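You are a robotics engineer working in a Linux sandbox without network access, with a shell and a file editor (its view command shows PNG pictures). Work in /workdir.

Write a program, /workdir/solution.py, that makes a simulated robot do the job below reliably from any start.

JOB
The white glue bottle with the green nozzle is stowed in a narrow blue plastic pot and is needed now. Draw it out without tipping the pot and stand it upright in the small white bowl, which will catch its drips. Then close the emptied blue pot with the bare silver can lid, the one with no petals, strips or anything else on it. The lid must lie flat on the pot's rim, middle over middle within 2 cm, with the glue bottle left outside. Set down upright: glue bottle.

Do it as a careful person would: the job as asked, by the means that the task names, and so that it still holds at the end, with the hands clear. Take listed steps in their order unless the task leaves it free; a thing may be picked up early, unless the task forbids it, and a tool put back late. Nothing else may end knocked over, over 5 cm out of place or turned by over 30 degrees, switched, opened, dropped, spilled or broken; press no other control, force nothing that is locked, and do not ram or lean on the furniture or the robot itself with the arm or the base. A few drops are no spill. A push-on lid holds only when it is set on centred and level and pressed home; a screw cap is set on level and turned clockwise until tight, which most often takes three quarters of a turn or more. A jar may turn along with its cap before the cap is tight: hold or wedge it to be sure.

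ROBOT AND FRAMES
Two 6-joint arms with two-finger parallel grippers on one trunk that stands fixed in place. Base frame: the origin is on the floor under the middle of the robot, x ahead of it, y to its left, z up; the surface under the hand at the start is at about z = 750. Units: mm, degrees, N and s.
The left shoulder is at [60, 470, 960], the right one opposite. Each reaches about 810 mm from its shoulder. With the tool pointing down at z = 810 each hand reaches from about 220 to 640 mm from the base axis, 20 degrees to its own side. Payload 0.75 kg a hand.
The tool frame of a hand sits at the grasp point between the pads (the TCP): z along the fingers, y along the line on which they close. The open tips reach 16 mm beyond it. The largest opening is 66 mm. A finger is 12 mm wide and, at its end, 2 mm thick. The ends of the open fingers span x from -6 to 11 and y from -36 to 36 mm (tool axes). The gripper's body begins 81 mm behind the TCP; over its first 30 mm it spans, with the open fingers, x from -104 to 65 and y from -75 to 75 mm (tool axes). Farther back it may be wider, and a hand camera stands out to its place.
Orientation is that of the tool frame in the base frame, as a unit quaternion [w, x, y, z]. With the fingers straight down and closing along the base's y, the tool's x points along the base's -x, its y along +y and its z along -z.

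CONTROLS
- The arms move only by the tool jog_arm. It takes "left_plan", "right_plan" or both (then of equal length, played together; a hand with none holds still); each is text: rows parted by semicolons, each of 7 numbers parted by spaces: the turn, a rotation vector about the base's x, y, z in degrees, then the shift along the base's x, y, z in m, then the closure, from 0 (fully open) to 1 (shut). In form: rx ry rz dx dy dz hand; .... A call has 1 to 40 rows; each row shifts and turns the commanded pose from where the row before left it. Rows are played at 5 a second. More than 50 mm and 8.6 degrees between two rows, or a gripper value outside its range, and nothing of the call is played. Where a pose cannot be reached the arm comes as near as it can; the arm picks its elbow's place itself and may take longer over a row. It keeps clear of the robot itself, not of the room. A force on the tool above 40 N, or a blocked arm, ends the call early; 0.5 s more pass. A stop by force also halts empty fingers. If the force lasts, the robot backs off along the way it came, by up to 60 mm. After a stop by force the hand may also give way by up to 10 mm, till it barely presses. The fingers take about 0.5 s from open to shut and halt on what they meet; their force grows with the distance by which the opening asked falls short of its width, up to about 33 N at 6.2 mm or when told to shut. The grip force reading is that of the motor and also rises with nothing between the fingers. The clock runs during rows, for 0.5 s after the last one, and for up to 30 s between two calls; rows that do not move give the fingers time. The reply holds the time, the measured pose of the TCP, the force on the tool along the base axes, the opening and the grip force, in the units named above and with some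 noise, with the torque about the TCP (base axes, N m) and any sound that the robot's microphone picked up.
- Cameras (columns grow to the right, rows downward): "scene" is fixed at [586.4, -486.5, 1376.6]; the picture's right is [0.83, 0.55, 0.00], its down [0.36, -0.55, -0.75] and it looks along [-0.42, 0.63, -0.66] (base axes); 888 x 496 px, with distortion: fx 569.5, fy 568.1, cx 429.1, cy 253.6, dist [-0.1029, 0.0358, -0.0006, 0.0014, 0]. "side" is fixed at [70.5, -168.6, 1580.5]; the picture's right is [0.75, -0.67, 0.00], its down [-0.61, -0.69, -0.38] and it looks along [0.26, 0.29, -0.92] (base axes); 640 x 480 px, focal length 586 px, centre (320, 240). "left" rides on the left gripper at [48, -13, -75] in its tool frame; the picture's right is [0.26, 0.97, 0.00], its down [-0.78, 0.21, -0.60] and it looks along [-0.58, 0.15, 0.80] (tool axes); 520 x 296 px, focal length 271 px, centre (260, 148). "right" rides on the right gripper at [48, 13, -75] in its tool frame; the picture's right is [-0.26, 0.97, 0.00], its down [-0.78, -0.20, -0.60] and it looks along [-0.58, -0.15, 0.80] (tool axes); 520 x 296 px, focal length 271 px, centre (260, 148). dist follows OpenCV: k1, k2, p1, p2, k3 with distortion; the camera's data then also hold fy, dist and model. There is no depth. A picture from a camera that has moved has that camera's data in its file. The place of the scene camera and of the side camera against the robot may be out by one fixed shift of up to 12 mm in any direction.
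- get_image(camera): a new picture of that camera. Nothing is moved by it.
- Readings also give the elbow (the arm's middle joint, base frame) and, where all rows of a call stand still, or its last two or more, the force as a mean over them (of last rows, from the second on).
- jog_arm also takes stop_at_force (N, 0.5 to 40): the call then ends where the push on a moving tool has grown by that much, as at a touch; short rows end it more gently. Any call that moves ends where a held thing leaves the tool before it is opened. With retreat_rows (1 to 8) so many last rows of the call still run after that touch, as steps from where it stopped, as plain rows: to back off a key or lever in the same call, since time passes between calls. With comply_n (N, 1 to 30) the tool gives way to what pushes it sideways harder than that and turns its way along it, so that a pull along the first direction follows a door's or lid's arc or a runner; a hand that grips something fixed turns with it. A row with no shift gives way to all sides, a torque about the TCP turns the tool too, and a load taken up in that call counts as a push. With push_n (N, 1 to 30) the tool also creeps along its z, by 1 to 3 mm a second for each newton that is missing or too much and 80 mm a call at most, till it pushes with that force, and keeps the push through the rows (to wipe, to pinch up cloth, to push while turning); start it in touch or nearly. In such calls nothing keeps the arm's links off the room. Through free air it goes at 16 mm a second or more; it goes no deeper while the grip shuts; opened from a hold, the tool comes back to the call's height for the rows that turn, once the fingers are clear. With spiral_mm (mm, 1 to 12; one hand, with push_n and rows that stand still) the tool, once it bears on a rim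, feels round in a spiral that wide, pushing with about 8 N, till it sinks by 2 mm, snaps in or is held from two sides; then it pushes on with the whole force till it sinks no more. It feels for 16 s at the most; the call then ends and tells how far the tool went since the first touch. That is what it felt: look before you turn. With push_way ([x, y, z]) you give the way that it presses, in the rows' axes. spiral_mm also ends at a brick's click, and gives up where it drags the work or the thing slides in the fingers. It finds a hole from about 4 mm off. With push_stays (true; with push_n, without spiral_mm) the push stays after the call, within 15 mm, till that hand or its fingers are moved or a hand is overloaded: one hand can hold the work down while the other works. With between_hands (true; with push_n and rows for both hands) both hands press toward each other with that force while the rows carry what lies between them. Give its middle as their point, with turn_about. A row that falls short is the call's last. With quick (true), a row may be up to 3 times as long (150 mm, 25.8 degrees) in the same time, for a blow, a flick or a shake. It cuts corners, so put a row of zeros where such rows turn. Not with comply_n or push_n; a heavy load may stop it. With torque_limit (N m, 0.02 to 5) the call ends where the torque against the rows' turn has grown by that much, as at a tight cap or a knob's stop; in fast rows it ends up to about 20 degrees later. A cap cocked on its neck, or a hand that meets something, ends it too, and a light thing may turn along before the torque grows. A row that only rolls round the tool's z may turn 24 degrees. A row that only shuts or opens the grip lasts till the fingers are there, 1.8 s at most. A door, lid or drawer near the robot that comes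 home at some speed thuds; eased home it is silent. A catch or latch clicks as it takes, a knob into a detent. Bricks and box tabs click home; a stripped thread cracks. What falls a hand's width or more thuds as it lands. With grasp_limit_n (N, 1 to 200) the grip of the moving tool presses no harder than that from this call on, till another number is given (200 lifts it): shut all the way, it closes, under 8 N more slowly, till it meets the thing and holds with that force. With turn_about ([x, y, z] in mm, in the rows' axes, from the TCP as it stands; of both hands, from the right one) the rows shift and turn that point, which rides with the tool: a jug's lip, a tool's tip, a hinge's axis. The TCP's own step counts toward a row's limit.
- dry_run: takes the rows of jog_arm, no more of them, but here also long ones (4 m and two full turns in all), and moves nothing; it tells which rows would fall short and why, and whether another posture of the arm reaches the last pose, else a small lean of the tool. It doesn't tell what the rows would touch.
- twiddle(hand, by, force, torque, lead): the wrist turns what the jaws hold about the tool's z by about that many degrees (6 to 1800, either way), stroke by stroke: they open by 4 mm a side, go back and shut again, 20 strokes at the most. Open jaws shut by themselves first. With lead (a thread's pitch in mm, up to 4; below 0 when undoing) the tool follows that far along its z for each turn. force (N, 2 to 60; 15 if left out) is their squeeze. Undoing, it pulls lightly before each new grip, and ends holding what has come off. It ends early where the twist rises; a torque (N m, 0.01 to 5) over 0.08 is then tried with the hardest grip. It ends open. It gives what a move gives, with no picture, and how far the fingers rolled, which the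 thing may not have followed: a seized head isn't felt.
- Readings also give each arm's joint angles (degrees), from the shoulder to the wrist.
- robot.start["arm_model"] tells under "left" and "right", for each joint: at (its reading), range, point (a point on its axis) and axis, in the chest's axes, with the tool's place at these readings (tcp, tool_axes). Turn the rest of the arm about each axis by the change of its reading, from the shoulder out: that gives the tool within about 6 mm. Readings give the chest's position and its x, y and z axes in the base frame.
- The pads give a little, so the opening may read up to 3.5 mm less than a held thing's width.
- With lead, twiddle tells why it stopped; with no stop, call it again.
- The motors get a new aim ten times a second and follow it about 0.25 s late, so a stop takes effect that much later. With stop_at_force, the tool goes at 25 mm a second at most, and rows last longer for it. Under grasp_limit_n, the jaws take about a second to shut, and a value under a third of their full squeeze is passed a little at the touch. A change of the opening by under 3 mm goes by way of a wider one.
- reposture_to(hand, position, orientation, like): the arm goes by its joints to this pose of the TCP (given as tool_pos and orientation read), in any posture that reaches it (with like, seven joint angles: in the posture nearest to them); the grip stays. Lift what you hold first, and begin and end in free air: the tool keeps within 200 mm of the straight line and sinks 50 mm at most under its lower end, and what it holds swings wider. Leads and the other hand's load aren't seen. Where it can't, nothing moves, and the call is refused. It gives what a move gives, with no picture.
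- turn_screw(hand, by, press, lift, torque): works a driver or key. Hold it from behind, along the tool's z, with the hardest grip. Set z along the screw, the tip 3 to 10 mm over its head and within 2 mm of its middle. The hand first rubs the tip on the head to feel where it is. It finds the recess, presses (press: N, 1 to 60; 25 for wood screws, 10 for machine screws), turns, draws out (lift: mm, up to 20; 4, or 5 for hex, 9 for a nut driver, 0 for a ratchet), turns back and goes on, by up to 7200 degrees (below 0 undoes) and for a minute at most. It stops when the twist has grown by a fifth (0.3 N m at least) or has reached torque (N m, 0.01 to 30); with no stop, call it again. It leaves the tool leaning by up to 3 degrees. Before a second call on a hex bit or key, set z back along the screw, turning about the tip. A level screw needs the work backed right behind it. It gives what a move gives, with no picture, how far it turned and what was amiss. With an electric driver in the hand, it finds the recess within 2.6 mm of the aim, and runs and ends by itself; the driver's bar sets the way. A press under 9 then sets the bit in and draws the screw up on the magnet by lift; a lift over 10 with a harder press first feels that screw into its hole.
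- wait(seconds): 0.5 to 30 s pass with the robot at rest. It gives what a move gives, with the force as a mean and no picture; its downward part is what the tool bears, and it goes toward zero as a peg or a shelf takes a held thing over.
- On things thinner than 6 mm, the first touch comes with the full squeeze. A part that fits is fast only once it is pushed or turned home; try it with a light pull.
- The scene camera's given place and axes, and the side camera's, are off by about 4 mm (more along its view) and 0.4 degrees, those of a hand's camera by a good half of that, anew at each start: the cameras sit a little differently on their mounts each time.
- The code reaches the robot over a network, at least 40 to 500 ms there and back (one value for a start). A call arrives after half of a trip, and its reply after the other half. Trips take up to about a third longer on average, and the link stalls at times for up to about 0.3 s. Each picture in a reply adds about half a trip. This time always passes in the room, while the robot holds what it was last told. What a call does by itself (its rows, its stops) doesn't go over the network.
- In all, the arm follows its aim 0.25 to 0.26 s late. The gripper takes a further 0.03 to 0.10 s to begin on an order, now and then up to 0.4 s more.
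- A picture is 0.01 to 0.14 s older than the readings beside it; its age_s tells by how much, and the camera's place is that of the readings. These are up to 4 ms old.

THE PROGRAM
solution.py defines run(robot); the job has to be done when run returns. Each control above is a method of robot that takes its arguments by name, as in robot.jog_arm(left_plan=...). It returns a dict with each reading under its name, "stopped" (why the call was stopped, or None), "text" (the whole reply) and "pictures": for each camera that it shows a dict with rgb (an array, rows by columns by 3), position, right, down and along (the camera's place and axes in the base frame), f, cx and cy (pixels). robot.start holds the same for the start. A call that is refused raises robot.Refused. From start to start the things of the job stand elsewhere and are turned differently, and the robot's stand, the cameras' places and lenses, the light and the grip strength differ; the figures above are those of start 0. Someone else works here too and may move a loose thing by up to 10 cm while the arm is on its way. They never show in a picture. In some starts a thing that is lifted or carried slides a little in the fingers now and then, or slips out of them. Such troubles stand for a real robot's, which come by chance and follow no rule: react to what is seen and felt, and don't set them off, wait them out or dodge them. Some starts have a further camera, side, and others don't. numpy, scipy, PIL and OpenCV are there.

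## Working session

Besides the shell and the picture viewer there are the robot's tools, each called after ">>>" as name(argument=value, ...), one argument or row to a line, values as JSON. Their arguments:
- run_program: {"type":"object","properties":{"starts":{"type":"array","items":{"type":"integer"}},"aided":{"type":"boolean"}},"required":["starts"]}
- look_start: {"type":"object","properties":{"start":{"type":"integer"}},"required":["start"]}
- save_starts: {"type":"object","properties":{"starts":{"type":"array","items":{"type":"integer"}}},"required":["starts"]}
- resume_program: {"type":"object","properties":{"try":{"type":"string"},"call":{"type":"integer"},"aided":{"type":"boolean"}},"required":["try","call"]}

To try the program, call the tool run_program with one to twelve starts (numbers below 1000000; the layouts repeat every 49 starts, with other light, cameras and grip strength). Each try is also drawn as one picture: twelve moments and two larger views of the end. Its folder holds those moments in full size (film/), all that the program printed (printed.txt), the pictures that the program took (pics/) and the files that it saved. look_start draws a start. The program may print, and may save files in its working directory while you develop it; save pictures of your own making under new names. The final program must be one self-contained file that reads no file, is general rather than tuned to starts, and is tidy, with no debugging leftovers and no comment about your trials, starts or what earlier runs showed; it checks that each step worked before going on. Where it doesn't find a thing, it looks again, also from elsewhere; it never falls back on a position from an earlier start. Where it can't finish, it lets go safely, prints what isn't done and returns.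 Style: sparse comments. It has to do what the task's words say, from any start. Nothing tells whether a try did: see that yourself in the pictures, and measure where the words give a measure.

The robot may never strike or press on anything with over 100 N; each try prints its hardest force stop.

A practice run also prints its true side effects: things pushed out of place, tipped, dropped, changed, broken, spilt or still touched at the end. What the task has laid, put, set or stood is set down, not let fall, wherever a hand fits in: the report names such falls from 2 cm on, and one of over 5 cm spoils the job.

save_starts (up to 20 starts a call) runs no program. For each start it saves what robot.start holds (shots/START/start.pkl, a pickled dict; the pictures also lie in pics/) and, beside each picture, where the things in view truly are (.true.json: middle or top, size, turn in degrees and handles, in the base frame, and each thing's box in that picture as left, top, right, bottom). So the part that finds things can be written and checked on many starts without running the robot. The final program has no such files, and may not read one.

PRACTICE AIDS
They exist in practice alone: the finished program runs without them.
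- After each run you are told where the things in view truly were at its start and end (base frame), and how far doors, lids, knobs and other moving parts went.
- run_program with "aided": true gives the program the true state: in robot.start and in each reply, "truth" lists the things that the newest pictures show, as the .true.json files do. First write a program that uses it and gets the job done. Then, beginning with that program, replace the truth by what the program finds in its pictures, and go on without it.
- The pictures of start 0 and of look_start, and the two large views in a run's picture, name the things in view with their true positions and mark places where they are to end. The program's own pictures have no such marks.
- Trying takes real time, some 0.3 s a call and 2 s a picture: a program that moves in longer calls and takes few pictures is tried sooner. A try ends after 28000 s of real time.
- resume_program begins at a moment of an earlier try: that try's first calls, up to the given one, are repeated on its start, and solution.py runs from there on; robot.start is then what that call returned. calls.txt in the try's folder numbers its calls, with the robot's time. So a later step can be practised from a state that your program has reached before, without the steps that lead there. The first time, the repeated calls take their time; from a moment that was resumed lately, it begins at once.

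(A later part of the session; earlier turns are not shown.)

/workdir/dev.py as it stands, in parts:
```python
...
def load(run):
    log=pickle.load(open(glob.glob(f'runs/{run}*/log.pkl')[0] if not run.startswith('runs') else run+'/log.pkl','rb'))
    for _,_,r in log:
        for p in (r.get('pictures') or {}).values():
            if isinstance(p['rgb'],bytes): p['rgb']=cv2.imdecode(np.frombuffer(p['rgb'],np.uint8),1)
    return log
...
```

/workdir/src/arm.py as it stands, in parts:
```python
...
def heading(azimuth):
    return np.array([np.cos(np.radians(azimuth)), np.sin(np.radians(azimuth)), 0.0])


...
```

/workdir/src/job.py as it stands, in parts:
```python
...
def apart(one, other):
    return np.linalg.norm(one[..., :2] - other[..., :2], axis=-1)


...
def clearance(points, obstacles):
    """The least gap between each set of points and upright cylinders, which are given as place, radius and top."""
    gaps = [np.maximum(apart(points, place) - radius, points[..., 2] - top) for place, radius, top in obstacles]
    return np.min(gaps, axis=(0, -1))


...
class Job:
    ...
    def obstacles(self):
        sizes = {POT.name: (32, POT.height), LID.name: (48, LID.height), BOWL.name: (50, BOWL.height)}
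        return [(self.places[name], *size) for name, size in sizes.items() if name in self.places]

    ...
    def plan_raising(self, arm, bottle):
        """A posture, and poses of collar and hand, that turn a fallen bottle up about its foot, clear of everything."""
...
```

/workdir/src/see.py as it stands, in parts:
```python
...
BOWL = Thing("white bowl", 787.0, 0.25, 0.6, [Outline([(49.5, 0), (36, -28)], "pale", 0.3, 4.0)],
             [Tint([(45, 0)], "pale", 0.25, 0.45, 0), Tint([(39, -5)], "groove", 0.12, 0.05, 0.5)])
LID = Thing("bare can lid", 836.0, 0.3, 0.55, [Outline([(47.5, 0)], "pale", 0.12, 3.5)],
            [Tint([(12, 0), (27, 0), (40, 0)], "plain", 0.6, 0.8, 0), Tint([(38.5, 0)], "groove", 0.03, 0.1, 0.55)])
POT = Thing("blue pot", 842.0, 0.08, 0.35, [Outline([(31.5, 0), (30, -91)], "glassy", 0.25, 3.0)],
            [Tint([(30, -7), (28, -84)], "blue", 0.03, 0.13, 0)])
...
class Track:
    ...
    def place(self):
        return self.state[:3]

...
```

```bash
cd /workdir; wc -l src/*.py; cat src/job.py
```

```text
  217 src/arm.py
  576 src/job.py
   59 src/job0.py
   63 src/job1.py
  347 src/job2.py
   51 src/rec.py
  253 src/see.py
   21 src/t1.py
   10 src/x1.py
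 1597 total


# Points in the tool frame: the left camera, what it looks at from afar, the pads' middle, the fingertips,
# their lower corner when the hand is pitched, and a held lid's middle.
EYE = np.array([48.0, -13.0, -75.0])
SIGHT = EYE + 330 * np.array([-0.57, 0.09, 0.82])
PAD = np.array([2.5, 0.0, 9.0])
TIPS = np.array([3.0, 0.0, 16.0])
CORNER = np.array([-2.0, 0.0, 16.0])
HELD_LID = TIPS + [0, 0, 34]

BOWL_DEPTH = 30.0
ROUND_COLLAR, COLLAR_GRIP = 1 - 43 / 66, 1 - 22.5 / 66
SHOULDER = np.array([60.0, 470.0, 960.0])
STATIONS = [(400, 60, 1040), (310, 230, 1040), (340, -110, 1030), (480, 200, 1040)]
LOOKING_POSTURE = np.array([40, 35, 60, 25, 55, 130])
LEVEL_POSTURES = [(10, 33, 125, -80, -79, 100), (10, 33, 125, 100, 79, -80)]
# Pixels of the left camera that its two fingers cover when open and when shut; the right camera is its mirror image.
FINGERS = np.array([[[(-9, 76), (177, 61), (177, 93), (55, 305), (-9, 305)],
                     [(347, 106), (335, 128), (370, 305), (640, 305), (560, 215)]],
                    [[(-9, 118), (262, 84), (258, 112), (218, 305), (-9, 305)],
                     [(274, 82), (263, 110), (266, 305), (640, 305), (560, 215)]]])


def facing(place, pitch=55):
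    """Axes for the left hand at a place: off its shoulder's bearing to spare the wrist's limit, flatter far out."""
    far = np.clip((apart(place, SHOULDER) - 630) / 100, 0, 1.25)
    return tool_axes(bearing(place - SHOULDER) - 31 + 17 * far, min(pitch, 55 - 22 * far), 180)


def apart(one, other):
    return np.linalg.norm(one[..., :2] - other[..., :2], axis=-1)


def hand_points(side):
    """Points on the outside of a gripper, its camera and its wrist, in the tool frame."""
    body = [*product((-25, 0, 25), (-75, -35, 35, 75)), *product((-104, -65), (-25, 25))]
    return np.array([(x, y, z) for z in (-81, -111) for x, y in body]
                    + [(x, y - 13 * side, z) for x, y, z in product((35, 65), (-21, 21), (-55, -111))]
                    + [(*35 * ray, z) for z in (-150, -200) for ray in RAYS[::10]]
                    + [(0, -30, 0), (0, 30, 0), (0, -50, -40), (0, 50, -40)])


def fingers(arm):
    outlines = FINGERS[1] + (FINGERS[0] - FINGERS[1]) * arm.width / 66
    return [260, 0] + (outlines - [260, 0]) * [arm.side, 1]


def clearance(points, obstacles):
    """The least gap between each set of points and upright cylinders, which are given as place, radius and top."""
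    gaps = [np.maximum(apart(points, place) - radius, points[..., 2] - top) for place, radius, top in obstacles]
    return np.min(gaps, axis=(0, -1))


def persist(step, tries):
    """Repeat a step, which starts from whatever it finds, till it reports its work done."""
    failure = Trouble("its result didn't hold")
    for _ in range(tries):
        try:
            if step():
                return
        except Lost:
            raise
        except Trouble as trouble:
            note("TROUBLE", trouble)  #D
            failure = trouble
    raise failure


class Job:
    def __init__(self, robot):
        self.robot = robot
        self.left, self.right = Arm(robot, "left"), Arm(robot, "right")
        self.fixed = [camera for camera in ("scene", "side") if camera in robot.start["pictures"]]
        self.holder, self.places = self.left, {}
        self.foot, self.spine = np.zeros(3), UP
        self.jar = self.right_shift = self.pinch_pose = None
        self.lid_azimuth = 75
        self.bottle_set = False

    @property
    def has_bottle(self):
        return self.holder.closure >= COLLAR_GRIP and self.holder.width > 23.5

    @property
    def has_lid(self):
        return self.right.closure == 1 and self.right.width > 0.15

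    def obstacles(self):
        sizes = {POT.name: (32, POT.height), LID.name: (48, LID.height), BOWL.name: (50, BOWL.height)}
        return [(self.places[name], *size) for name, size in sizes.items() if name in self.places]

    # Looking

    def look(self, camera):
        view = View(self.robot.get_image(camera=camera)["pictures"][camera])
        if camera == self.holder.hand and self.has_bottle:
            self.check_hold(view)
        elif camera not in self.fixed:
            view.hide(fingers(getattr(self, camera)), 0.6)
        return view

    def note_hold(self, bottle):
        undo = self.holder.true_axes.T
        self.foot[:], self.spine = undo @ (bottle.place - FOOT * bottle.axis - self.holder.pos), undo @ bottle.axis

    def check_hold(self, view):
        """See how the bottle now hangs in the fingers, then leave it and them out of the picture."""
        arm = self.holder
        bottle = Track(arm, HELD, arm.point(self.foot + FOOT * self.spine), [2, 2, 12], 3, arm.true_axes @ self.spine, learns=False)
        if bottle.update(view):
            self.note_hold(bottle)
        note("  hold", self.foot)  #D
        centres, axes = bottle.beside(view, np.outer([0, -13, 13], heading(bearing(arm.rot[:, 2]))))
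        view.hide([*fingers(arm), view.hull(centres[0], axes[0], [(4, 37), (14.5, 9), (14.5, -9)])[0],
                   *view.hull(centres, axes, [(11, -26), (11, -FOOT)])[0]], 0.2)

    def approach(self, track, offset, axes, tip, within):
        """Line a point of the tool up with a tracked thing, looking anew after each move."""
        arm = track.arm
        for _ in range(6):
            arm.go(track.place + offset, axes, 12, within / 2 + 0.5, tip)
            if not track.update(self.look(arm.hand)):
                raise Trouble("the %s was lost from sight" % track.thing.name)
            note("  miss", arm.point(tip) - track.place - offset)  #D
            if np.linalg.norm(arm.point(tip) - track.place - offset) < within:
                return
            if within < 5 and apart(arm.point(tip), track.place + offset) > 15:
                raise Trouble("the %s has moved" % track.thing.name)
        raise Trouble("the hand won't line up with the %s" % track.thing.name)

    def glide(self, spot, axes):
        """Take the empty left hand up, then over the table to a pose for looking."""
        arm = self.left
        arm.rise(min(spot[2], 990))
        if arm.closure:
            arm.grip(0)
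        if arm.aim_known and arm.angles[4:].min() > 0 and arm.follows(arm.line(spot, axes, 50), arm.angles):
            arm.go(spot, axes, 30, 10)
        elif not arm.swing_to(spot, axes, [LOOKING_POSTURE]):
            raise Trouble("the left arm can't turn its camera to the table")

    def stow(self, arm):
        """Take an empty hand up and out of the other's way."""
        arm.rise(1000)
        if not arm.swing_to(np.array([330.0, 380 * arm.side, 1050]), tool_axes(-20 * arm.side, 90, 0), [arm.zero]):
            raise Trouble("the %s arm can't get out of the way" % arm.hand)

    def views(self):
        return [self.look(camera) for camera in [*self.fixed, "left"]]

    def survey(self, station):
        spot = np.array(station, float)
        self.glide(spot, facing(spot))
        return self.views()

    def hover(self, place):
        spot = np.r_[place[:2], 985] - max(apart(place, SHOULDER) - 720, 0) * heading(bearing(place - SHOULDER))
        self.glide(spot, facing(spot))
        return self.look("left")

    def guesses(self, thing, views):
        """The likeliest places of a thing in views of the whole table, best first."""
        evidence = pooled(thing, views)
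        if thing.name in self.places:
            evidence *= np.where(apart(AREA, self.places[thing.name]) < 140, 1, 0.6)
        if thing is LID and BOWL.name in self.places:
            evidence[apart(AREA, self.places[BOWL.name]) < 75] = 0
        found = []
        while len(found) < 2 and evidence.max() > thing.hint:
            found.append(np.r_[AREA[np.unravel_index(evidence.argmax(), evidence.shape)], thing.height])
            note("survey", thing.name, found[-1], "%.2f" % evidence.max())  #D
            evidence[apart(AREA, found[-1]) < 60] = 0
        if thing is BOTTLE and not found:
            return [collar for collar, _ in bottle_poses(views)[:3]]
        return found

    def take_stock(self, *things):
        views = self.survey(STATIONS[0])
        for thing in things:
            for guess in self.guesses(thing, views)[:1]:
                self.places[thing.name] = guess

    def locate(self, thing, inspect):
        """Look closely where the thing is thought to be, then wherever fresh views from other sides suggest it."""
        fresh = (guess for station in STATIONS for guess in self.guesses(thing, self.survey(station)))
        for guess in chain([self.places[thing.name]] if thing.name in self.places else [], fresh):
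            track = inspect(thing, guess)
            if track:
                self.places[thing.name] = guess if apart(guess, track.place) < 50 else np.r_[track.place[:2], guess[2]]
                return track
            note("guess", thing.name, guess, "failed")  #D
        raise Lost("the %s can't be found" % thing.name)

    def upright_in(self, view, thing, guess, known=False):
        track = Track(self.left, thing, np.r_[guess[:2], thing.height], [20, 20, 15])
        return track if track.update(view, known) and abs(track.place[2] - thing.height) < 25 else None

    def inspect_bowl(self, thing, guess):
        return self.upright_in(self.hover(guess), thing, guess)

    def inspect_bottle(self, thing, guess):
        """The bottle standing at a place, confirmed from close above its nozzle; or else lying nearby."""
        view, known = self.hover(guess), self.bottle_set and apart(guess, self.places[BOWL.name]) < 30
        standing = self.upright_in(view, thing, guess, known)
        if standing:
            self.left.go(np.r_[standing.place[:2], thing.height + 52], facing(standing.place), 15, 5, CORNER)
            if standing.update(self.look("left"), known) and abs(standing.place[2] - thing.height) < 22:
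                return standing
            view = self.hover(guess)
        for collar, axis in bottle_poses([view])[:2]:
            flat = abs(axis[2]) < 0.1 and collar[2] < TABLE + 20
            fallen = Track(self.left, FALLEN, collar, [6, 6, 4 if flat else 12], [8, 1 if flat else 8], axis)
            if fallen.update(view) and fallen.update(self.hover(collar + 45 * unit(collar - self.left.pos)), known=False):
                return fallen
        return None

    # The bottle

    def stands_in_bowl(self, bottle):
        bowl = Track(self.left, BOWL, bottle.place - (FOOT - BOWL_DEPTH) * UP, [8, 8, 5])
        found = bowl.update(bottle.view)
        note("stands", found, bottle.place - bowl.place)  #D
        return found and apart(bottle.place, bowl.place) < 18 and lean_of(bottle.axis) < 8

    def flat_faces_on(self, bottle):
        """Whether the bottle's broad shoulders run along the fingers, so that these can reach down past the collar."""
        across = self.left.true_axes[:, 1]
        spots, _ = bottle.beside(bottle.view, 21 * np.array([across, -across, np.cross(across, UP), np.cross(UP, across)]) - 22 * UP)
        pale = bottle.view.sample("pale", bottle.view.pixels(spots[:, :2] / spots[:, 2:]))
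        note("flat", np.round(pale * 100))  #D
        return pale[2:].min() > pale[:2].min() + 0.05

    def grip_collar(self, bottle):
        self.note_hold(bottle)
        note("grip", self.foot)  #D
        self.holder.grip(0.45, COLLAR_GRIP)
        if not self.has_bottle or self.holder.width > 32:
            self.holder.grip(ROUND_COLLAR)
            raise Trouble("the fingers missed the bottle's collar")

    def take_bottle(self, bottle):
        arm, axes = self.left, facing(bottle.place)
        beside_pot = 25 < apart(bottle.place, self.places[POT.name]) < 110
        depth = 22 if self.flat_faces_on(bottle) and not beside_pot else 9
        arm.grip(ROUND_COLLAR)
        for height, within in ((12, 3), (-depth, 2.5)):
            self.approach(bottle, height * UP, axes, CORNER, within)
        self.grip_collar(bottle)
        gripped_at, hang = arm.pos, np.linalg.norm(self.foot)
        arm.go(gripped_at + 95 * UP, arm.true_axes, 6, 10)
        note("lifted", arm.width)  #D
        self.look("left")
        if not self.has_bottle:
            raise Trouble("the bottle slipped out of the fingers")
        slide = np.linalg.norm(self.foot) - hang
        if slide > min(12, depth - 3):
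            arm.go(gripped_at + (slide + 12) * UP, arm.true_axes, 6, 10)
            self.put_down()
            raise Trouble("the bottle keeps sliding in the fingers")

    def put_down(self):
        self.holder.lower(70)
        self.holder.grip(0.5, ROUND_COLLAR)

    def holding_upright(self):
        """The hand's nearest axes in which the held bottle is upright."""
        return turn(np.degrees(np.cross(self.holder.true_axes @ self.spine, UP))) @ self.holder.true_axes

    def carry_bottle(self, place):
        """Take the bottle over a place, with its foot well above the pot's rim."""
        arm = self.left
        arm.rise(arm.pos[2] + POT.height + 42 - arm.point(self.foot)[2])
        axes = self.holding_upright()
        axes = turn((bearing(facing(place)[:, 2]) - bearing(axes[:, 2])) * UP) @ axes
        arm.go(np.r_[place[:2], arm.point(self.foot)[2]], axes, 20, 15, self.foot)

    def stand_on_table(self, spot):
        arm = self.holder
        for height in (40, 18):
            self.look(arm.hand)
            arm.go(np.r_[spot[:2], TABLE + height], self.holding_upright(), 12, 8, self.foot)
        if not arm.lower(60):
            raise Trouble("the bottle didn't come to rest on the table")
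        self.places[BOTTLE.name] = np.r_[spot[:2], TABLE + FOOT]
        arm.grip(0.5, ROUND_COLLAR)

    def park_bottle(self):
        """Stand the held bottle on a free part of the table."""
        self.left.rise(985)
        self.places[BOWL.name] = (self.guesses(BOWL, self.views()) or [self.places[BOWL.name]])[0]
        spots = np.array([(x, y, 0) for x in range(260, 421, 40) for y in range(-60, 221, 40)])
        spot = spots[clearance(spots[:, None], self.obstacles()).argmax()]
        self.carry_bottle(spot)
        self.stand_on_table(spot)

    def set_bottle(self, place):
        arm = self.left
        # Right above the bowl the bottle would hide it, so it is first seen from beyond or, far out, from short of it.
        aside = [70, 25, 0] if apart(place, SHOULDER) < 520 else [-80, -75, 0]
        self.carry_bottle(place + turn(bearing(facing(place)[:, 2]) * UP) @ aside)
        bowl = Track(arm, BOWL, place, [7, 7, 4])
        if not bowl.update(self.look("left")):
            raise Trouble("the bowl is no longer where it was")
        arm.go(bowl.place + 75 * UP, self.holding_upright(), 15, 8, self.foot)
        self.approach(bowl, -10 * UP, self.holding_upright(), self.foot, 3)
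        touched = arm.lower(arm.point(self.foot)[2] - bowl.place[2] + BOWL_DEPTH + 20)
        self.look("left")
        note("down", arm.point(self.foot) - bowl.place)  #D
        if not (touched and self.has_bottle and arm.point(self.foot)[2] < bowl.place[2] - BOWL_DEPTH / 2):
            raise Trouble("the bottle didn't come to rest in the bowl")
        self.places[BOTTLE.name], self.bottle_set = self.places[BOWL.name], True
        arm.grip(0.5, ROUND_COLLAR)

    def plan_raising(self, arm, bottle):
        """A posture, and poses of collar and hand, that turn a fallen bottle up about its foot, clear of everything."""
        hand, near = hand_points(arm.side) - PAD, self.obstacles()
        foot, azimuth, lean = bottle.place - FOOT * bottle.axis, bearing(bottle.axis), lean_of(bottle.axis)
        # Nothing is known of what stands beyond the pot, so that is kept clear of, like the robot's own base.
        bounds = [(self.places[POT.name] + [1070, 0, 0], 1000, 810), (np.array([-825, 0, 0]), 1000, 790)]
        parts = np.linspace(0, 1, 7)[:, None]
        spots = [np.r_[foot[:2] + shift, TABLE + 12] for shift in [(0, 0), *45 * RAYS[::5], *90 * RAYS[::5]]]
        options = []
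        for swing in range(-160, 161, 32):
            frames = np.array([leaning(azimuth + part * swing, (1 - part) * lean) for part in parts[:, 0]])
            for pitch, roll, hop, spot in product((-10, 5, 20, 35), (0, 180), (10, 45), spots):
                collars = foot + parts * (spot - foot) + hop * np.sin(np.pi * parts) ** 0.5 * UP + FOOT * frames[:, :, 2]
                axes = frames @ tool_axes(0, pitch, roll)
                gaps = clearance(collars[:, None] + hand @ axes.transpose(0, 2, 1), [*near, *bounds, (foot, 2000, TABLE)])
                room = clearance(collars[:, None] - np.array([[40], [75], [FOOT]]) * frames[:, None, :, 2], near + bounds) - 27
                crowding = (np.maximum(22 - gaps, 0) ** 2).sum() + (parts[:, 0] * np.maximum(15 - room, 0) ** 2).sum()
                if gaps.min() > 5:
                    options.append((crowding + 0.3 * abs(swing) + abs(pitch - 20) + hop + apart(spot, foot) / 2, collars, axes))
        for _, collars, axes in sorted(options, key=lambda option: option[0])[:400]:
            poses = list(zip(collars - axes @ PAD, axes))
            poses = [(poses[0][0] + up * UP, axes[0]) for up in (200, 100)] + poses + [(poses[-1][0] + 90 * UP, axes[-1])]
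            for roll in (-120, 0, 120):
                posture, reached = arm.solve(*poses[0], np.r_[LOOKING_POSTURE[:5], roll])
                if reached and arm.follows(poses, posture):
                    note("raising", posture, collars[-1], axes[-1][:, 2] * 100, axes[-1][2, 0])  #D
                    return arm, posture, collars, axes
        return None

    def raise_bottle(self, bottle):
        """Stand a fallen bottle on the table, from where it can be taken as from the pot."""
        self.take_stock(POT, LID)
        plan = self.plan_raising(self.left, bottle) or self.plan_raising(self.right, bottle)
        if not plan:
            raise Lost("the fallen bottle lies where no hand can get at it")
        arm, posture, collars, axes = plan
        if arm is self.right:
            self.stow(self.left)
            bottle = Track(arm, FALLEN, bottle.place, [10, 10, 6], [4, 2], bottle.axis)
        if not arm.swing_to(collars[0] - axes[0] @ PAD + 200 * UP, axes[0], [posture]):
            raise Trouble("the %s arm can't turn to the fallen bottle" % arm.hand)
        self.holder = arm
        try:
            arm.grip(0.2)
            for height, within in ((90, 15), (45, 6), (20, 4), (6, 4)):
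                self.approach(bottle, height * UP, axes[0], PAD, within)
            arm.lower(12)
            self.grip_collar(bottle)
            for collar, rot in zip(collars[1:] + bottle.place - collars[0], axes[1:]):
                arm.go(collar, rot, 10, 12, PAD)
            self.stand_on_table(arm.point(self.foot))
        finally:
            if self.has_bottle:
                self.put_down()
            self.holder = self.left
            self.stow(arm)

    def stand_bottle(self):
        """One step on toward the bottle standing in the bowl; True once it is seen to stand there."""
        if self.has_bottle:
            self.park_bottle()
        if self.bottle_set:
            self.bottle_set = self.stands_in_bowl(self.locate(BOTTLE, self.inspect_bottle))
            return self.bottle_set
        bowl = self.locate(BOWL, self.inspect_bowl)
        self.approach(bowl, 165 * UP, facing(bowl.place), PAD, 15)
        bottle = self.locate(BOTTLE, self.inspect_bottle)
        self.places.setdefault(POT.name, np.r_[self.places[BOTTLE.name][:2], POT.height])
        if lean_of(bottle.axis) > 25:
            self.raise_bottle(bottle)
        else:
            self.take_bottle(bottle)
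            self.set_bottle(bowl.place)
        return False

    # The lid

    def watch_pot(self, thing, guess):
        """Settle the left hand's camera where it sees the pot and the room above it."""
        arm, axes = self.left, facing(guess, 25)
        if not arm.reaches(guess - axes @ SIGHT, axes):
            return None
        self.glide(guess - axes @ (SIGHT + [0, 50, 50]), axes)
        pot = Track(arm, thing, guess, [20, 20, 8])
        if not pot.update(self.look("left"), known=False):
            return None
        for beyond in (-50, 0):
            arm.go(pot.place, axes, 25, 8, SIGHT + [0, beyond, beyond])
            if not pot.update(self.look("left")):
                return None
        return pot

    def lid_over(self, pot, view, offset, spread):
        """The lid as the watching camera sees it near this offset from the pot's rim."""
        lid = Track(self.left, LID, pot.place + offset, spread, 5, learns=False)
        if not lid.update(view):
            raise Trouble("the lid doesn't show at the pot")
        return lid

    def check_pot(self, pot, lid, view):
        view.hide([view.hull(*lid.local(view, lid.state), [(52, 0)])[0]], 0.35)
        if not pot.update(view):
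            raise Trouble("the pot is no longer where it was")

    def resting_offset(self, pot, lid, height):
        """Where the lid is against the pot if it lies so far above the rim; that spares judging its distance."""
        eye = self.left.point(EYE)
        return eye + (lid.place - eye) * (pot.place[2] + height - eye[2]) / (lid.place[2] - eye[2]) - pot.place

    def inspect_lid(self, thing, guess):
        arm, axes = self.right, tool_axes(self.lid_azimuth, 15, 90)
        spot = guess + turn(self.lid_azimuth * UP) @ [-140, 70, 130]
        arm.rise(spot[2])
        if arm.aim_known and arm.true_axes[2, 1] > 0.8 and arm.reaches(spot, axes):
            arm.go(spot, axes, 25, 10)
        elif not arm.swing_to(spot, axes, LEVEL_POSTURES):
            return None
        lid = Track(arm, thing, guess, [20, 20, 15])
        return lid if lid.update(self.look("right"), known=False) and abs(lid.place[2] - thing.height) < 28 else None

    def take_lid(self, lid):
        """Pinch the lid's overhanging edge, a little high, so that it is lifted rather than pressed down."""
        arm, axes, way = self.right, tool_axes(self.lid_azimuth, 5, 90), turn(self.lid_azimuth * UP)
        grasp = way @ [-(HELD_LID - TIPS)[2], 0, 7]
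        arm.grip(0.5)
        for back, aside, up, within in ((65, 60, 42, 12), (35, 30, 18, 5), (26, 0, 0, 3)):
            self.approach(lid, grasp + way @ [-back, aside, up], axes, TIPS, within)
        self.right_shift = lid.place - self.places[LID.name]
        arm.go(lid.place + grasp, axes, 6, 2, TIPS)
        note("pinch", arm.point(TIPS) - lid.place - grasp)  #D
        arm.grip(0.8, 1, 1)
        if not self.has_lid:
            self.release_lid()
            raise Trouble("the fingers missed the lid")
        self.pinch_pose = arm.pos, arm.true_axes
        note("pinched", arm.width)  #D

    def release_lid(self):
        arm = self.right
        arm.grip(0.8, 0.5)
        arm.go(arm.pos - 32 * heading(bearing(arm.rot[:, 2])), arm.true_axes, 8, 5)
        arm.rise(arm.pos[2] + 130)

    def plan_carry(self, start, goal):
        """An azimuth, pitch and carrying height that keep lid and hand clear of the jar, the bowl and the bottle."""
        bowl = self.places[BOWL.name]
        obstacles = [(self.jar, 28, LID.height), (bowl, 50, BOWL.height), (bowl, 28, BOTTLE.height), (bowl, 12, BOTTLE.height + 40)]
        load = np.r_[hand_points(-1) - HELD_LID, 47.5 * np.insert(RAYS[::3], 1, 0, 1)]
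        options = []
        for azimuth, pitch, height in product(range(20, 135, 10), (4, 10), (100, 160)):
            axes, farther = tool_axes(azimuth, pitch, 90), tool_axes(azimuth + 5, pitch, 90)
            if all(self.right.reaches(goal + up * UP - farther @ HELD_LID, farther) for up in (0, height)):
                poses = [(goal, axes), (goal - 30 * heading(azimuth), axes)]
                poses += [(middle + height * UP, tool_axes(way, pitch, 90))
                          for middle, way in zip(np.linspace(start, goal, 10), np.linspace(self.lid_azimuth, azimuth, 10))]
                gap = clearance(np.vstack([middle + load @ rot.T for middle, rot in poses]), obstacles)
                options.append((min(gap, 35) - 0.2 * abs(azimuth - 85) - 0.8 * pitch - 0.1 * height, azimuth, pitch, height))
        if not options:
            raise Trouble("the pot is out of the right hand's reach")
        note("plan", np.array(max(options)))  #D
        return max(options)[1:]

    def set_lid(self, pot):
        arm = self.right
        start, goal = np.r_[self.places[LID.name][:2], POT.height], self.places[POT.name]
        azimuth, pitch, height = self.plan_carry(start, goal)
        axes, wanted = tool_axes(azimuth, pitch, 90), -7 * heading(azimuth)
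        arm.go(start + self.right_shift + height * UP, arm.true_axes, 8, 10, HELD_LID)
        for up in sorted({height, 100}, reverse=True):
            arm.go(goal + self.right_shift + wanted + up * UP, axes, 15, 10, HELD_LID)
        view = self.look("left")
        lid = self.lid_over(pot, view, wanted + 100 * UP, [15, 15, 10])
        self.check_pot(pot, lid, view)
        offset = lid.place - pot.place
        note("  offset", offset)  #D
        for up, within in ((100, 15), (45, 8), (22, 4)):
            for _ in range(5):
                if apart(offset, wanted) < within and offset[2] < up + 20 - (up < 100) * 12:
                    break
                before = arm.pos
                arm.go(arm.pos + wanted + up * UP - offset, axes, 10, 2)
                offset = self.lid_over(pot, self.look("left"), offset + arm.pos - before, [4, 4, 4]).place - pot.place
                note("  offset", offset)  #D
        for _ in range(4):
            before = arm.pos
            if not arm.lower(50) or not self.has_lid:
                raise Trouble("the lid didn't come to rest on the pot")
            lid = self.lid_over(pot, self.look("left"), offset + arm.pos - before, [4, 4, 4])
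            offset = lid.place - pot.place
            miss = (wanted - self.resting_offset(pot, lid, 1 + 0.4 * pitch)) * [1, 1, 0]
            note("liddown", offset, miss)  #D
            if np.linalg.norm(miss) < 6.5 and abs(miss @ heading(azimuth)) < 4.5:
                break
            before = arm.pos
            arm.go(arm.pos + 12 * UP, axes, 10, 4)
            arm.go(before + miss + 12 * UP, axes, 10, 1.5)
            offset = offset + arm.pos - before
        self.release_lid()
        self.places[LID.name], self.lid_azimuth = goal, azimuth

    def check_lid(self, pot):
        view = self.look("left")
        lid = self.lid_over(pot, view, np.zeros(3), [8, 8, 6])
        self.check_pot(pot, lid, view)
        offset = self.resting_offset(pot, lid, 1)
        note("closes", offset, lid.place - pot.place, lid.axis * 57)  #D
        if np.linalg.norm(offset) > 16 or abs(lid.place[2] - pot.place[2]) > 22 or lid.axis[2] < np.cos(np.radians(9)):
            raise Trouble("the lid doesn't lie flat on the middle of the pot")

    def close_pot(self):
        if self.has_lid:
            self.right.rise(LID.height + 120)
            self.right.go(self.pinch_pose[0] + 120 * UP, self.pinch_pose[1], 15, 15)
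            pot = self.locate(POT, self.watch_pot)
        else:
            lid = self.locate(LID, self.inspect_lid)
            pot = self.locate(POT, self.watch_pot)
            if self.jar is None or apart(self.places[LID.name], self.places[POT.name]) > 60:
                self.jar = self.places[LID.name]
            self.take_lid(lid)
        self.set_lid(pot)
        self.check_lid(pot)
        return True

    # The whole job

    def begin(self):
        self.stow(self.right)
        self.take_stock(BOTTLE, BOWL, LID)

    def let_go(self):
        """Put down whatever is still held, and lift the hands clear."""
        left, right = self.left, self.right
        if self.has_lid:
            right.rise(LID.height + 120)
            for up in (120, 15):
                right.go(self.pinch_pose[0] + up * UP, self.pinch_pose[1], 12, 5)
            right.lower(40)
            self.release_lid()
        if self.has_bottle:
            self.park_bottle()
        for arm in (left, right):
            arm.rise(1000)


def run(robot):
    job = Job(robot)
    undone = ["standing the glue bottle in the bowl", "closing the pot with the lid"]
    try:
        job.begin()
        persist(job.stand_bottle, 12)
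        first = undone.pop(0)
        job.take_stock(POT, LID)
        persist(job.close_pot, 4)
        undone = [first]
        persist(job.stand_bottle, 6)
    except (Trouble, robot.Refused) as trouble:
        print("Not done: %s (%s)." % (" and ".join(undone), trouble))
    try:
        job.let_go()
    except (Trouble, robot.Refused) as trouble:
        print("The hands aren't clear: %s." % trouble)
```

```bash
cd /workdir; cat src/arm.py; cat src/rec.py; cat build.sh final.sh; cat t_raise.py
```

```text
from collections import namedtuple
from itertools import chain, product

import cv2
import numpy as np
from scipy import ndimage
from scipy.linalg import block_diag
from scipy.spatial.transform import Rotation

UP = np.array([0.0, 0.0, 1.0])
JOINTS = [0, 1, 3, 4, 5, 6]
FRICTION = np.array([[-0.18] * 6, [0.18] * 6])
SAG = np.array([[0, 4.9, 2.0, 0, 0, 0], [0, 0.6, 0, 0, 0, 0]])


class Trouble(Exception):
    pass


class Lost(Trouble):
    pass


def turn(vector):
    return Rotation.from_rotvec(vector, degrees=True).as_matrix()


def turn_of(matrix):
    return Rotation.from_matrix(matrix).as_rotvec(degrees=True)


def unit(vector):
    return vector / np.linalg.norm(vector, axis=-1, keepdims=True)


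def heading(azimuth):
    return np.array([np.cos(np.radians(azimuth)), np.sin(np.radians(azimuth)), 0.0])


def bearing(vector):
    return np.degrees(np.arctan2(vector[1], vector[0]))


def lean_of(axis):
    return np.degrees(np.arccos(np.clip(axis[2], -1, 1)))


def leaning(azimuth, lean):
    return turn(azimuth * UP) @ turn([0, lean, 0])


def tool_axes(azimuth, pitch, roll):
    """Fingers along an azimuth, pitched down; at roll 180 the camera is on top."""
    return leaning(azimuth, 90 + pitch) @ turn(roll * UP)


class Arm:
    """One arm, steered by its readings, with the joints' friction band fed forward."""

    def __init__(self, robot, hand):
        self.robot, self.hand = robot, hand
        self.side = 1 if hand == "left" else -1
        model = robot.start["arm_model"][hand]
        chest = np.array(robot.start["chest position"])
        self.zero = np.array(model["at"])[JOINTS]
        self.limits = np.array(model["range"])[JOINTS]
        self.points = np.array(model["point"])[JOINTS] + chest
        self.axes = unit(np.array(model["axis"])[JOINTS])
        self.home = np.array(model["tcp"]) + chest, turn(turn_of(np.array(model["tool_axes"]).T))
        self.learnt = np.zeros((2, 6))
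        self.skew, self.skew_doubt, self.skew_posture = np.zeros(3), 3.0, self.zero
        self.closure = 0.0
        self.read(robot.start)
        self.aim, self.aim_known = (self.pos, self.rot), False

    def read(self, reply):
        self.pos = np.array(reply[self.hand + "_tool_pos"], float)
        self.rot = Rotation.from_quat(np.roll(reply[self.hand + "_orientation"], -1)).as_matrix()
        self.width = reply[self.hand + "_width"]
        self.angles = np.array(reply[self.hand + "_joint angles"], float)[JOINTS]

    @property
    def true_axes(self):
        return self.rot @ turn(self.skew)

    def point(self, tip):
        return self.pos + self.true_axes @ tip

    def skew_drift(self, posture):
        """By how many degrees the hand's true turn may have changed against its readings since a posture."""
        return min(0.2 + 0.04 * np.abs(self.angles - posture).max(), 3.0)

    def forward(self, angles):
        rot, shift, points, axes = np.eye(3), np.zeros(3), [], []
        for point, axis, joint in zip(self.points, self.axes, turn(self.axes * (angles - self.zero)[:, None])):
            points.append(rot @ point + shift)
            axes.append(rot @ axis)
            shift = shift + rot @ (point - joint @ point)
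            rot = rot @ joint
        return rot @ self.home[0] + shift, rot @ self.home[1], np.array(points), np.array(axes)

    def solve(self, pos, rot, angles):
        """Joint angles for a pose, and whether they reach it clear of the limits."""
        for _ in range(30):
            here, now, points, axes = self.forward(angles)
            miss = np.r_[pos - here, 200 * np.radians(turn_of(rot @ now.T))]
            if np.linalg.norm(miss) < 0.05:
                break
            jacobian = np.r_[np.cross(axes, here - points).T, 200 * axes.T]
            step = np.degrees(jacobian.T @ np.linalg.solve(jacobian @ jacobian.T + 25 * np.eye(6), miss))
            angles = angles + step * min(1, 25 / np.abs(step).max())
        room = np.minimum(angles - self.limits[:, 0], self.limits[:, 1] - angles)
        return angles, bool(np.linalg.norm(miss) < 1 and room.min() > 3)

    def play(self, aims):
        """Lead the hand through these poses; False if it was stopped on the way."""
        rows = []
        for pos, rot in aims:
            swing, shift = turn_of(rot @ self.aim[1].T), pos - self.aim[0]
            parts = int(max(np.linalg.norm(swing) / 8, np.linalg.norm(shift) / 45)) + 1
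            rows += [" ".join("%.6f" % value for value in [*swing / parts, *shift / parts / 1000, self.closure])] * parts
            self.aim = pos, rot
        for first in range(0, len(rows), 40):
            reply = self.robot.jog_arm(**{self.hand + "_plan": ";".join(rows[first:first + 40])})
            self.read(reply)
            if reply["stopped"]:
                self.aim, self.aim_known = (self.pos, self.rot), False
                return False
        return True

    def band(self, angles):
        """How far each joint's aim must lead it, going down and going up; it grows with the load's lever."""
        tcp, _, points, axes = self.forward(angles)
        lever = np.cross(axes, (tcp + points[4]) / 2 - points)[:, 2] / 1000
        return FRICTION + SAG * lever + self.learnt

    def line(self, pos, rot, speed):
        """Poses on the straight way from here to a pose, so many mm apart."""
        swing = turn_of(rot @ self.rot.T)
        count = int(min(36, max(np.linalg.norm(pos - self.pos) / speed, np.linalg.norm(swing) / 5) + 2))
        return [(self.pos + part * (pos - self.pos), turn(part * swing) @ self.rot) for part in np.linspace(0, 1, count + 1)]

    def travel(self, pos, rot, speed=25, learn=True):
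        path = []
        for pose in self.line(pos, rot, speed):
            path.append(self.solve(*pose, path[-1] if path else self.angles)[0])
        lead = self.solve(*self.aim, path[0])[0] - path[0]
        held, way, aims = path[0], np.zeros(6), []
        for row in range(1, len(path)):
            ahead = path[min(row + 1, len(path) - 1)]
            moved = np.abs(ahead - held) > 0.06
            way, held = np.where(moved, np.sign(ahead - held), way), np.where(moved, ahead, held)
            band = self.band(path[row])
            before, lead = lead, np.where(way == 0, band.mean(0), np.where(way > 0, band[1], band[0]))
            if row == 1:
                aims = [path[0] + before + part * (lead - before) for part in (0.5, 0.85)]
            aims.append(path[row] + lead)
        arrived = self.play([self.forward(angles)[:2] for angles in aims + aims[-1:] * 2])
        if learn and arrived:
            short = path[-1] - self.solve(self.pos, self.rot, self.angles)[0]
            self.learnt = np.clip(self.learnt + 0.3 * np.clip(short, -0.6, 0.6) * [way < 0, way > 0], -1, 1)
        return arrived

    def go(self, point, axes, speed=25, within=3.0, tip=np.zeros(3)):
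        """Bring a point of the tool to a place, with the tool truly along these axes."""
        pos, rot = point - axes @ tip, axes @ turn(-self.skew)
        for _ in range(3):
            if not self.travel(pos, rot, speed):
                raise Trouble("the %s hand was stopped on its way" % self.hand)
            if np.linalg.norm(self.pos - pos) < within:
                return
        if np.linalg.norm(self.pos - pos) > within + 12:
            raise Trouble("the %s hand can't get where it should" % self.hand)

    def lower(self, depth):
        """Sink in small steps till the hand lags behind, which means it bears on something; then stop pressing."""
        start, rot = self.pos, self.rot
        for step in np.arange(2.5, depth + 2.5, 2.5):
            if not self.travel(start - step * UP, rot, learn=False) or self.pos[2] - (start[2] - step) > 4:
                self.travel(self.pos, self.rot, learn=False)
                return True
        return False

    def rise(self, height):
        for level in np.arange(height, self.pos[2] + 15, -20):
            if self.reaches(np.r_[self.pos[:2], level], self.rot):
                return self.go(np.r_[self.pos[:2], level], self.true_axes, 15, 15)

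    def reaches(self, pos, rot):
        return self.solve(pos, rot, self.angles)[1]

    def follows(self, poses, angles):
        """Whether the arm can go on from a posture through these poses without a jump."""
        for pos, rot in poses:
            before, (angles, reached) = angles, self.solve(pos, rot, angles)
            if not reached or np.abs(angles - before).max() > 50:
                return False
        return True

    def swing_to(self, pos, rot, postures):
        """Go by the joints to a pose, in the first of these postures that the arm can get to."""
        for posture in postures:
            angles, reached = self.solve(pos, rot, np.array(posture, float))
            if not reached:
                continue
            try:
                self.read(self.robot.reposture_to(hand=self.hand, position=pos.tolist(), like=np.insert(angles, 2, 0).tolist(),
                                                  orientation=np.roll(Rotation.from_matrix(rot).as_quat(), 1).tolist()))
            except self.robot.Refused:
                continue
            self.aim, self.aim_known = (pos, rot), True
            return True
        return False

    def grip(self, *closures):
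        for self.closure in closures:
            self.play([self.aim] * 2)


import pickle as _pickle
_run = run
_notes = open('notes.txt', 'w')
def note(*a):
    print('#%d' % (len(_REC[0].log) - 1) if _REC else '', *a, file=_notes, flush=True)
_REC = []
class _Rec:
    def __init__(s, robot):
        s._r = robot; s.start = robot.start; s.Refused = robot.Refused; s.log = [('start', {}, robot.start)]; s.last = {}; s.truth = {}; s.notes = {}
        s._note(robot.start)
    def _note(s, r):
        for t in r.get('truth') or []:
            if t['name'] in ('glue bottle', 'plastic pot', 'bowl', 'bare can lid', 'bead jar', 'glue bottle collar'):
                s.truth[t['name']] = t
                key = (tuple(t['centre']), t['tilt'])
                old = s.last.get(t['name'])
                if t['name'] != 'glue bottle collar' and (old is None or np.abs(np.array(old[0]) - key[0]).max() > 1 or abs(old[1] - key[1]) > 1):
                    note('      TRUE', t['name'], t['centre'], 'tilt', t['tilt'], 'yaw', t['yaw']); s.last[t['name']] = key
    def __getattr__(s, name):
        f = getattr(s._r, name)
        def call(**k):
            r = f(**k); s.log.append((name, k, r)); s._note(r)
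            if 'sound' in r['text'] or 'heard' in r['text']: note('      SOUND', len(s.log) - 1, [l for l in r['text'].split('\n') if 'sound' in l or 'heard' in l])
            if r.get('stopped'): note('      STOP', len(s.log) - 1, r['stopped'])
            return r
        return call
def run(robot):
    np.set_printoptions(precision=1, suppress=True, linewidth=200)
    rec = _Rec(robot); _REC.append(rec)
    try: _run(rec)
    finally:
        for _, _, r in rec.log:
            for p in (r.get('pictures') or {}).values():
                if 'rgb' in p and not isinstance(p['rgb'], bytes): p['rgb'] = cv2.imencode('.png', p['rgb'])[1].tobytes()
        _pickle.dump(rec.log, open('log.pkl', 'wb'))

DROPS = []
_set = Job.set_bottle
def _dropping(self, place):
    if DROPS:
        part = DROPS.pop(0); arm = self.left
        if part is None: part = np.random.default_rng(int(abs(self.robot.start['left_tool_pos'][0]) * 10)).uniform(0.25, 0.8)
        here = arm.point(self.foot); goal = here + part * (place - here) * [1, 1, 0]
        arm.aim = (arm.aim[0], arm.aim[1])
        arm.go(goal, self.holding_upright(), 20, 15, self.foot)
        arm.closure = 0.4; arm.play([(arm.aim[0] + (place - here) * [0.08, 0.08, 0], arm.aim[1])] * 2); arm.grip(0.4, 0.4)
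        raise Trouble('forced drop %.2f' % part)
    _set(self, place)
Job.set_bottle = _dropping
cd /workdir; cat src/arm.py src/see.py src/job.py src/rec.py > solution.py; python -m py_compile solution.py
cd /workdir; cat src/arm.py src/see.py src/job.py | grep -v '#D' > solution.py; python -m py_compile solution.py
import pickle,time,sys
exec(''.join(x for f in ('arm','see','job') for x in open(f'src/{f}.py') if '#D' not in x))
np.set_printoptions(precision=0,suppress=True,linewidth=200)
class R: start=pickle.load(open('runs/023_start32/log.pkl','rb'))[0][2]
class B: pass
job=Job(R);rng=np.random.default_rng(1);ok=n=0;out=[]
while n<24:
    pot=np.array([rng.choice([470,520]),rng.choice([-10,40,90]),842.]);bowl=np.array([rng.uniform(230,380),rng.uniform(-60,240),787])
    if apart(pot,bowl)<130 or apart(bowl,pot+[-90,-200,0])<120: continue
    job.places={POT.name:pot,BOWL.name:bowl,LID.name:pot+[-90,-200,-6]}
    b=B();az=rng.uniform(0,360);b.axis=heading(az);mid=pot+rng.uniform(.2,.8)*(bowl-pot)+rng.uniform(40,130)*b.axis;b.place=np.r_[mid[:2],764]+53*b.axis
    if clearance((b.place-np.outer([-30,0,40,80,100],b.axis))[None],job.obstacles())[0]<22 or b.place[0]>pot[0]+50: continue
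    n+=1;t=time.time()
    try: p,c,a=job.plan_raising(b);ok+=1;r='ok'
    except Trouble: r='NO'
    out.append('%s(%d,%d)az%d %.0fs'%(r,*b.place[:2],az,time.time()-t))
print(ok,n,*out)
```

```bash
cd /workdir; cat > t_raise.py <<'EOF'
import pickle,time,sys
exec(''.join(x for f in ('arm','see','job') for x in open(f'src/{f}.py') if '#D' not in x))
np.set_printoptions(precision=0,suppress=True,linewidth=200)
class R: start=pickle.load(open('runs/023_start32/log.pkl','rb'))[0][2]
class B: pass
job=Job(R);rng=np.random.default_rng(1);okl=okr=oke=n=0;out=[]
pot=np.array([470,40,842.]);job.places={POT.name:pot,BOWL.name:np.array([362,-11,787.]),LID.name:pot+[-90,-200,-6]}
b=B();b.axis=heading(-73);b.place=np.array([264,-74,764.])
for arm in (job.left,job.right):
    t=time.time();print('1006',arm.hand,bool(job.plan_raising(arm,b)),time.time()-t)
while n<24:
    pot=np.array([rng.choice([470,520]),rng.choice([-10,40,90]),842.]);bowl=np.array([rng.uniform(230,380),rng.uniform(-60,240),787])
    if apart(pot,bowl)<130 or apart(bowl,pot+[-90,-200,0])<120: continue
    job.places={POT.name:pot,BOWL.name:bowl,LID.name:pot+[-90,-200,-6]}
    b=B();az=rng.uniform(0,360);b.axis=heading(az);mid=pot+rng.uniform(.2,.8)*(bowl-pot)+rng.uniform(40,130)*b.axis;b.place=np.r_[mid[:2],764]+53*b.axis
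    if clearance((b.place-np.outer([-30,0,40,80,100],b.axis))[None],job.obstacles())[0]<22 or b.place[0]>pot[0]+50: continue
    n+=1;t=time.time()
    l=bool(job.plan_raising(job.left,b)); r=bool(job.plan_raising(job.right,b)) if not l else None
    okl+=l;oke+=l or r
    out.append('%s/%s(%d,%d)az%d %.0fs'%(l,r,*b.place[:2],az,time.time()-t))
print(okl,oke,n,*out)
EOF
time python t_raise.py
```

```text
1006 left True 4.123936414718628
1006 right True 16.025057792663574
15 18 24 False/False(478,-46)az297 6s True/None(437,201)az73 3s True/None(501,111)az346 4s True/None(299,39)az185 3s True/None(278,-29)az213 3s True/None(464,250)az53 3s True/None(516,271)az68 3s True/None(464,237)az98 3s True/None(438,213)az77 3s False/False(513,-2)az322 64s True/None(462,235)az59 3s False/True(384,-102)az261 40s True/None(331,136)az113 4s True/None(344,56)az175 4s False/False(511,-57)az304 6s False/True(517,-153)az302 44s False/False(508,157)az45 6s False/True(466,-98)az278 46s True/None(281,-41)az205 3s True/None(308,9)az234 3s False/False(457,-17)az346 43s False/False(486,-57)az314 5s True/None(228,75)az232 3s True/None(347,177)az99 3s
real	5m31.392s
user	4m59.724s
sys	0m0.612s
```

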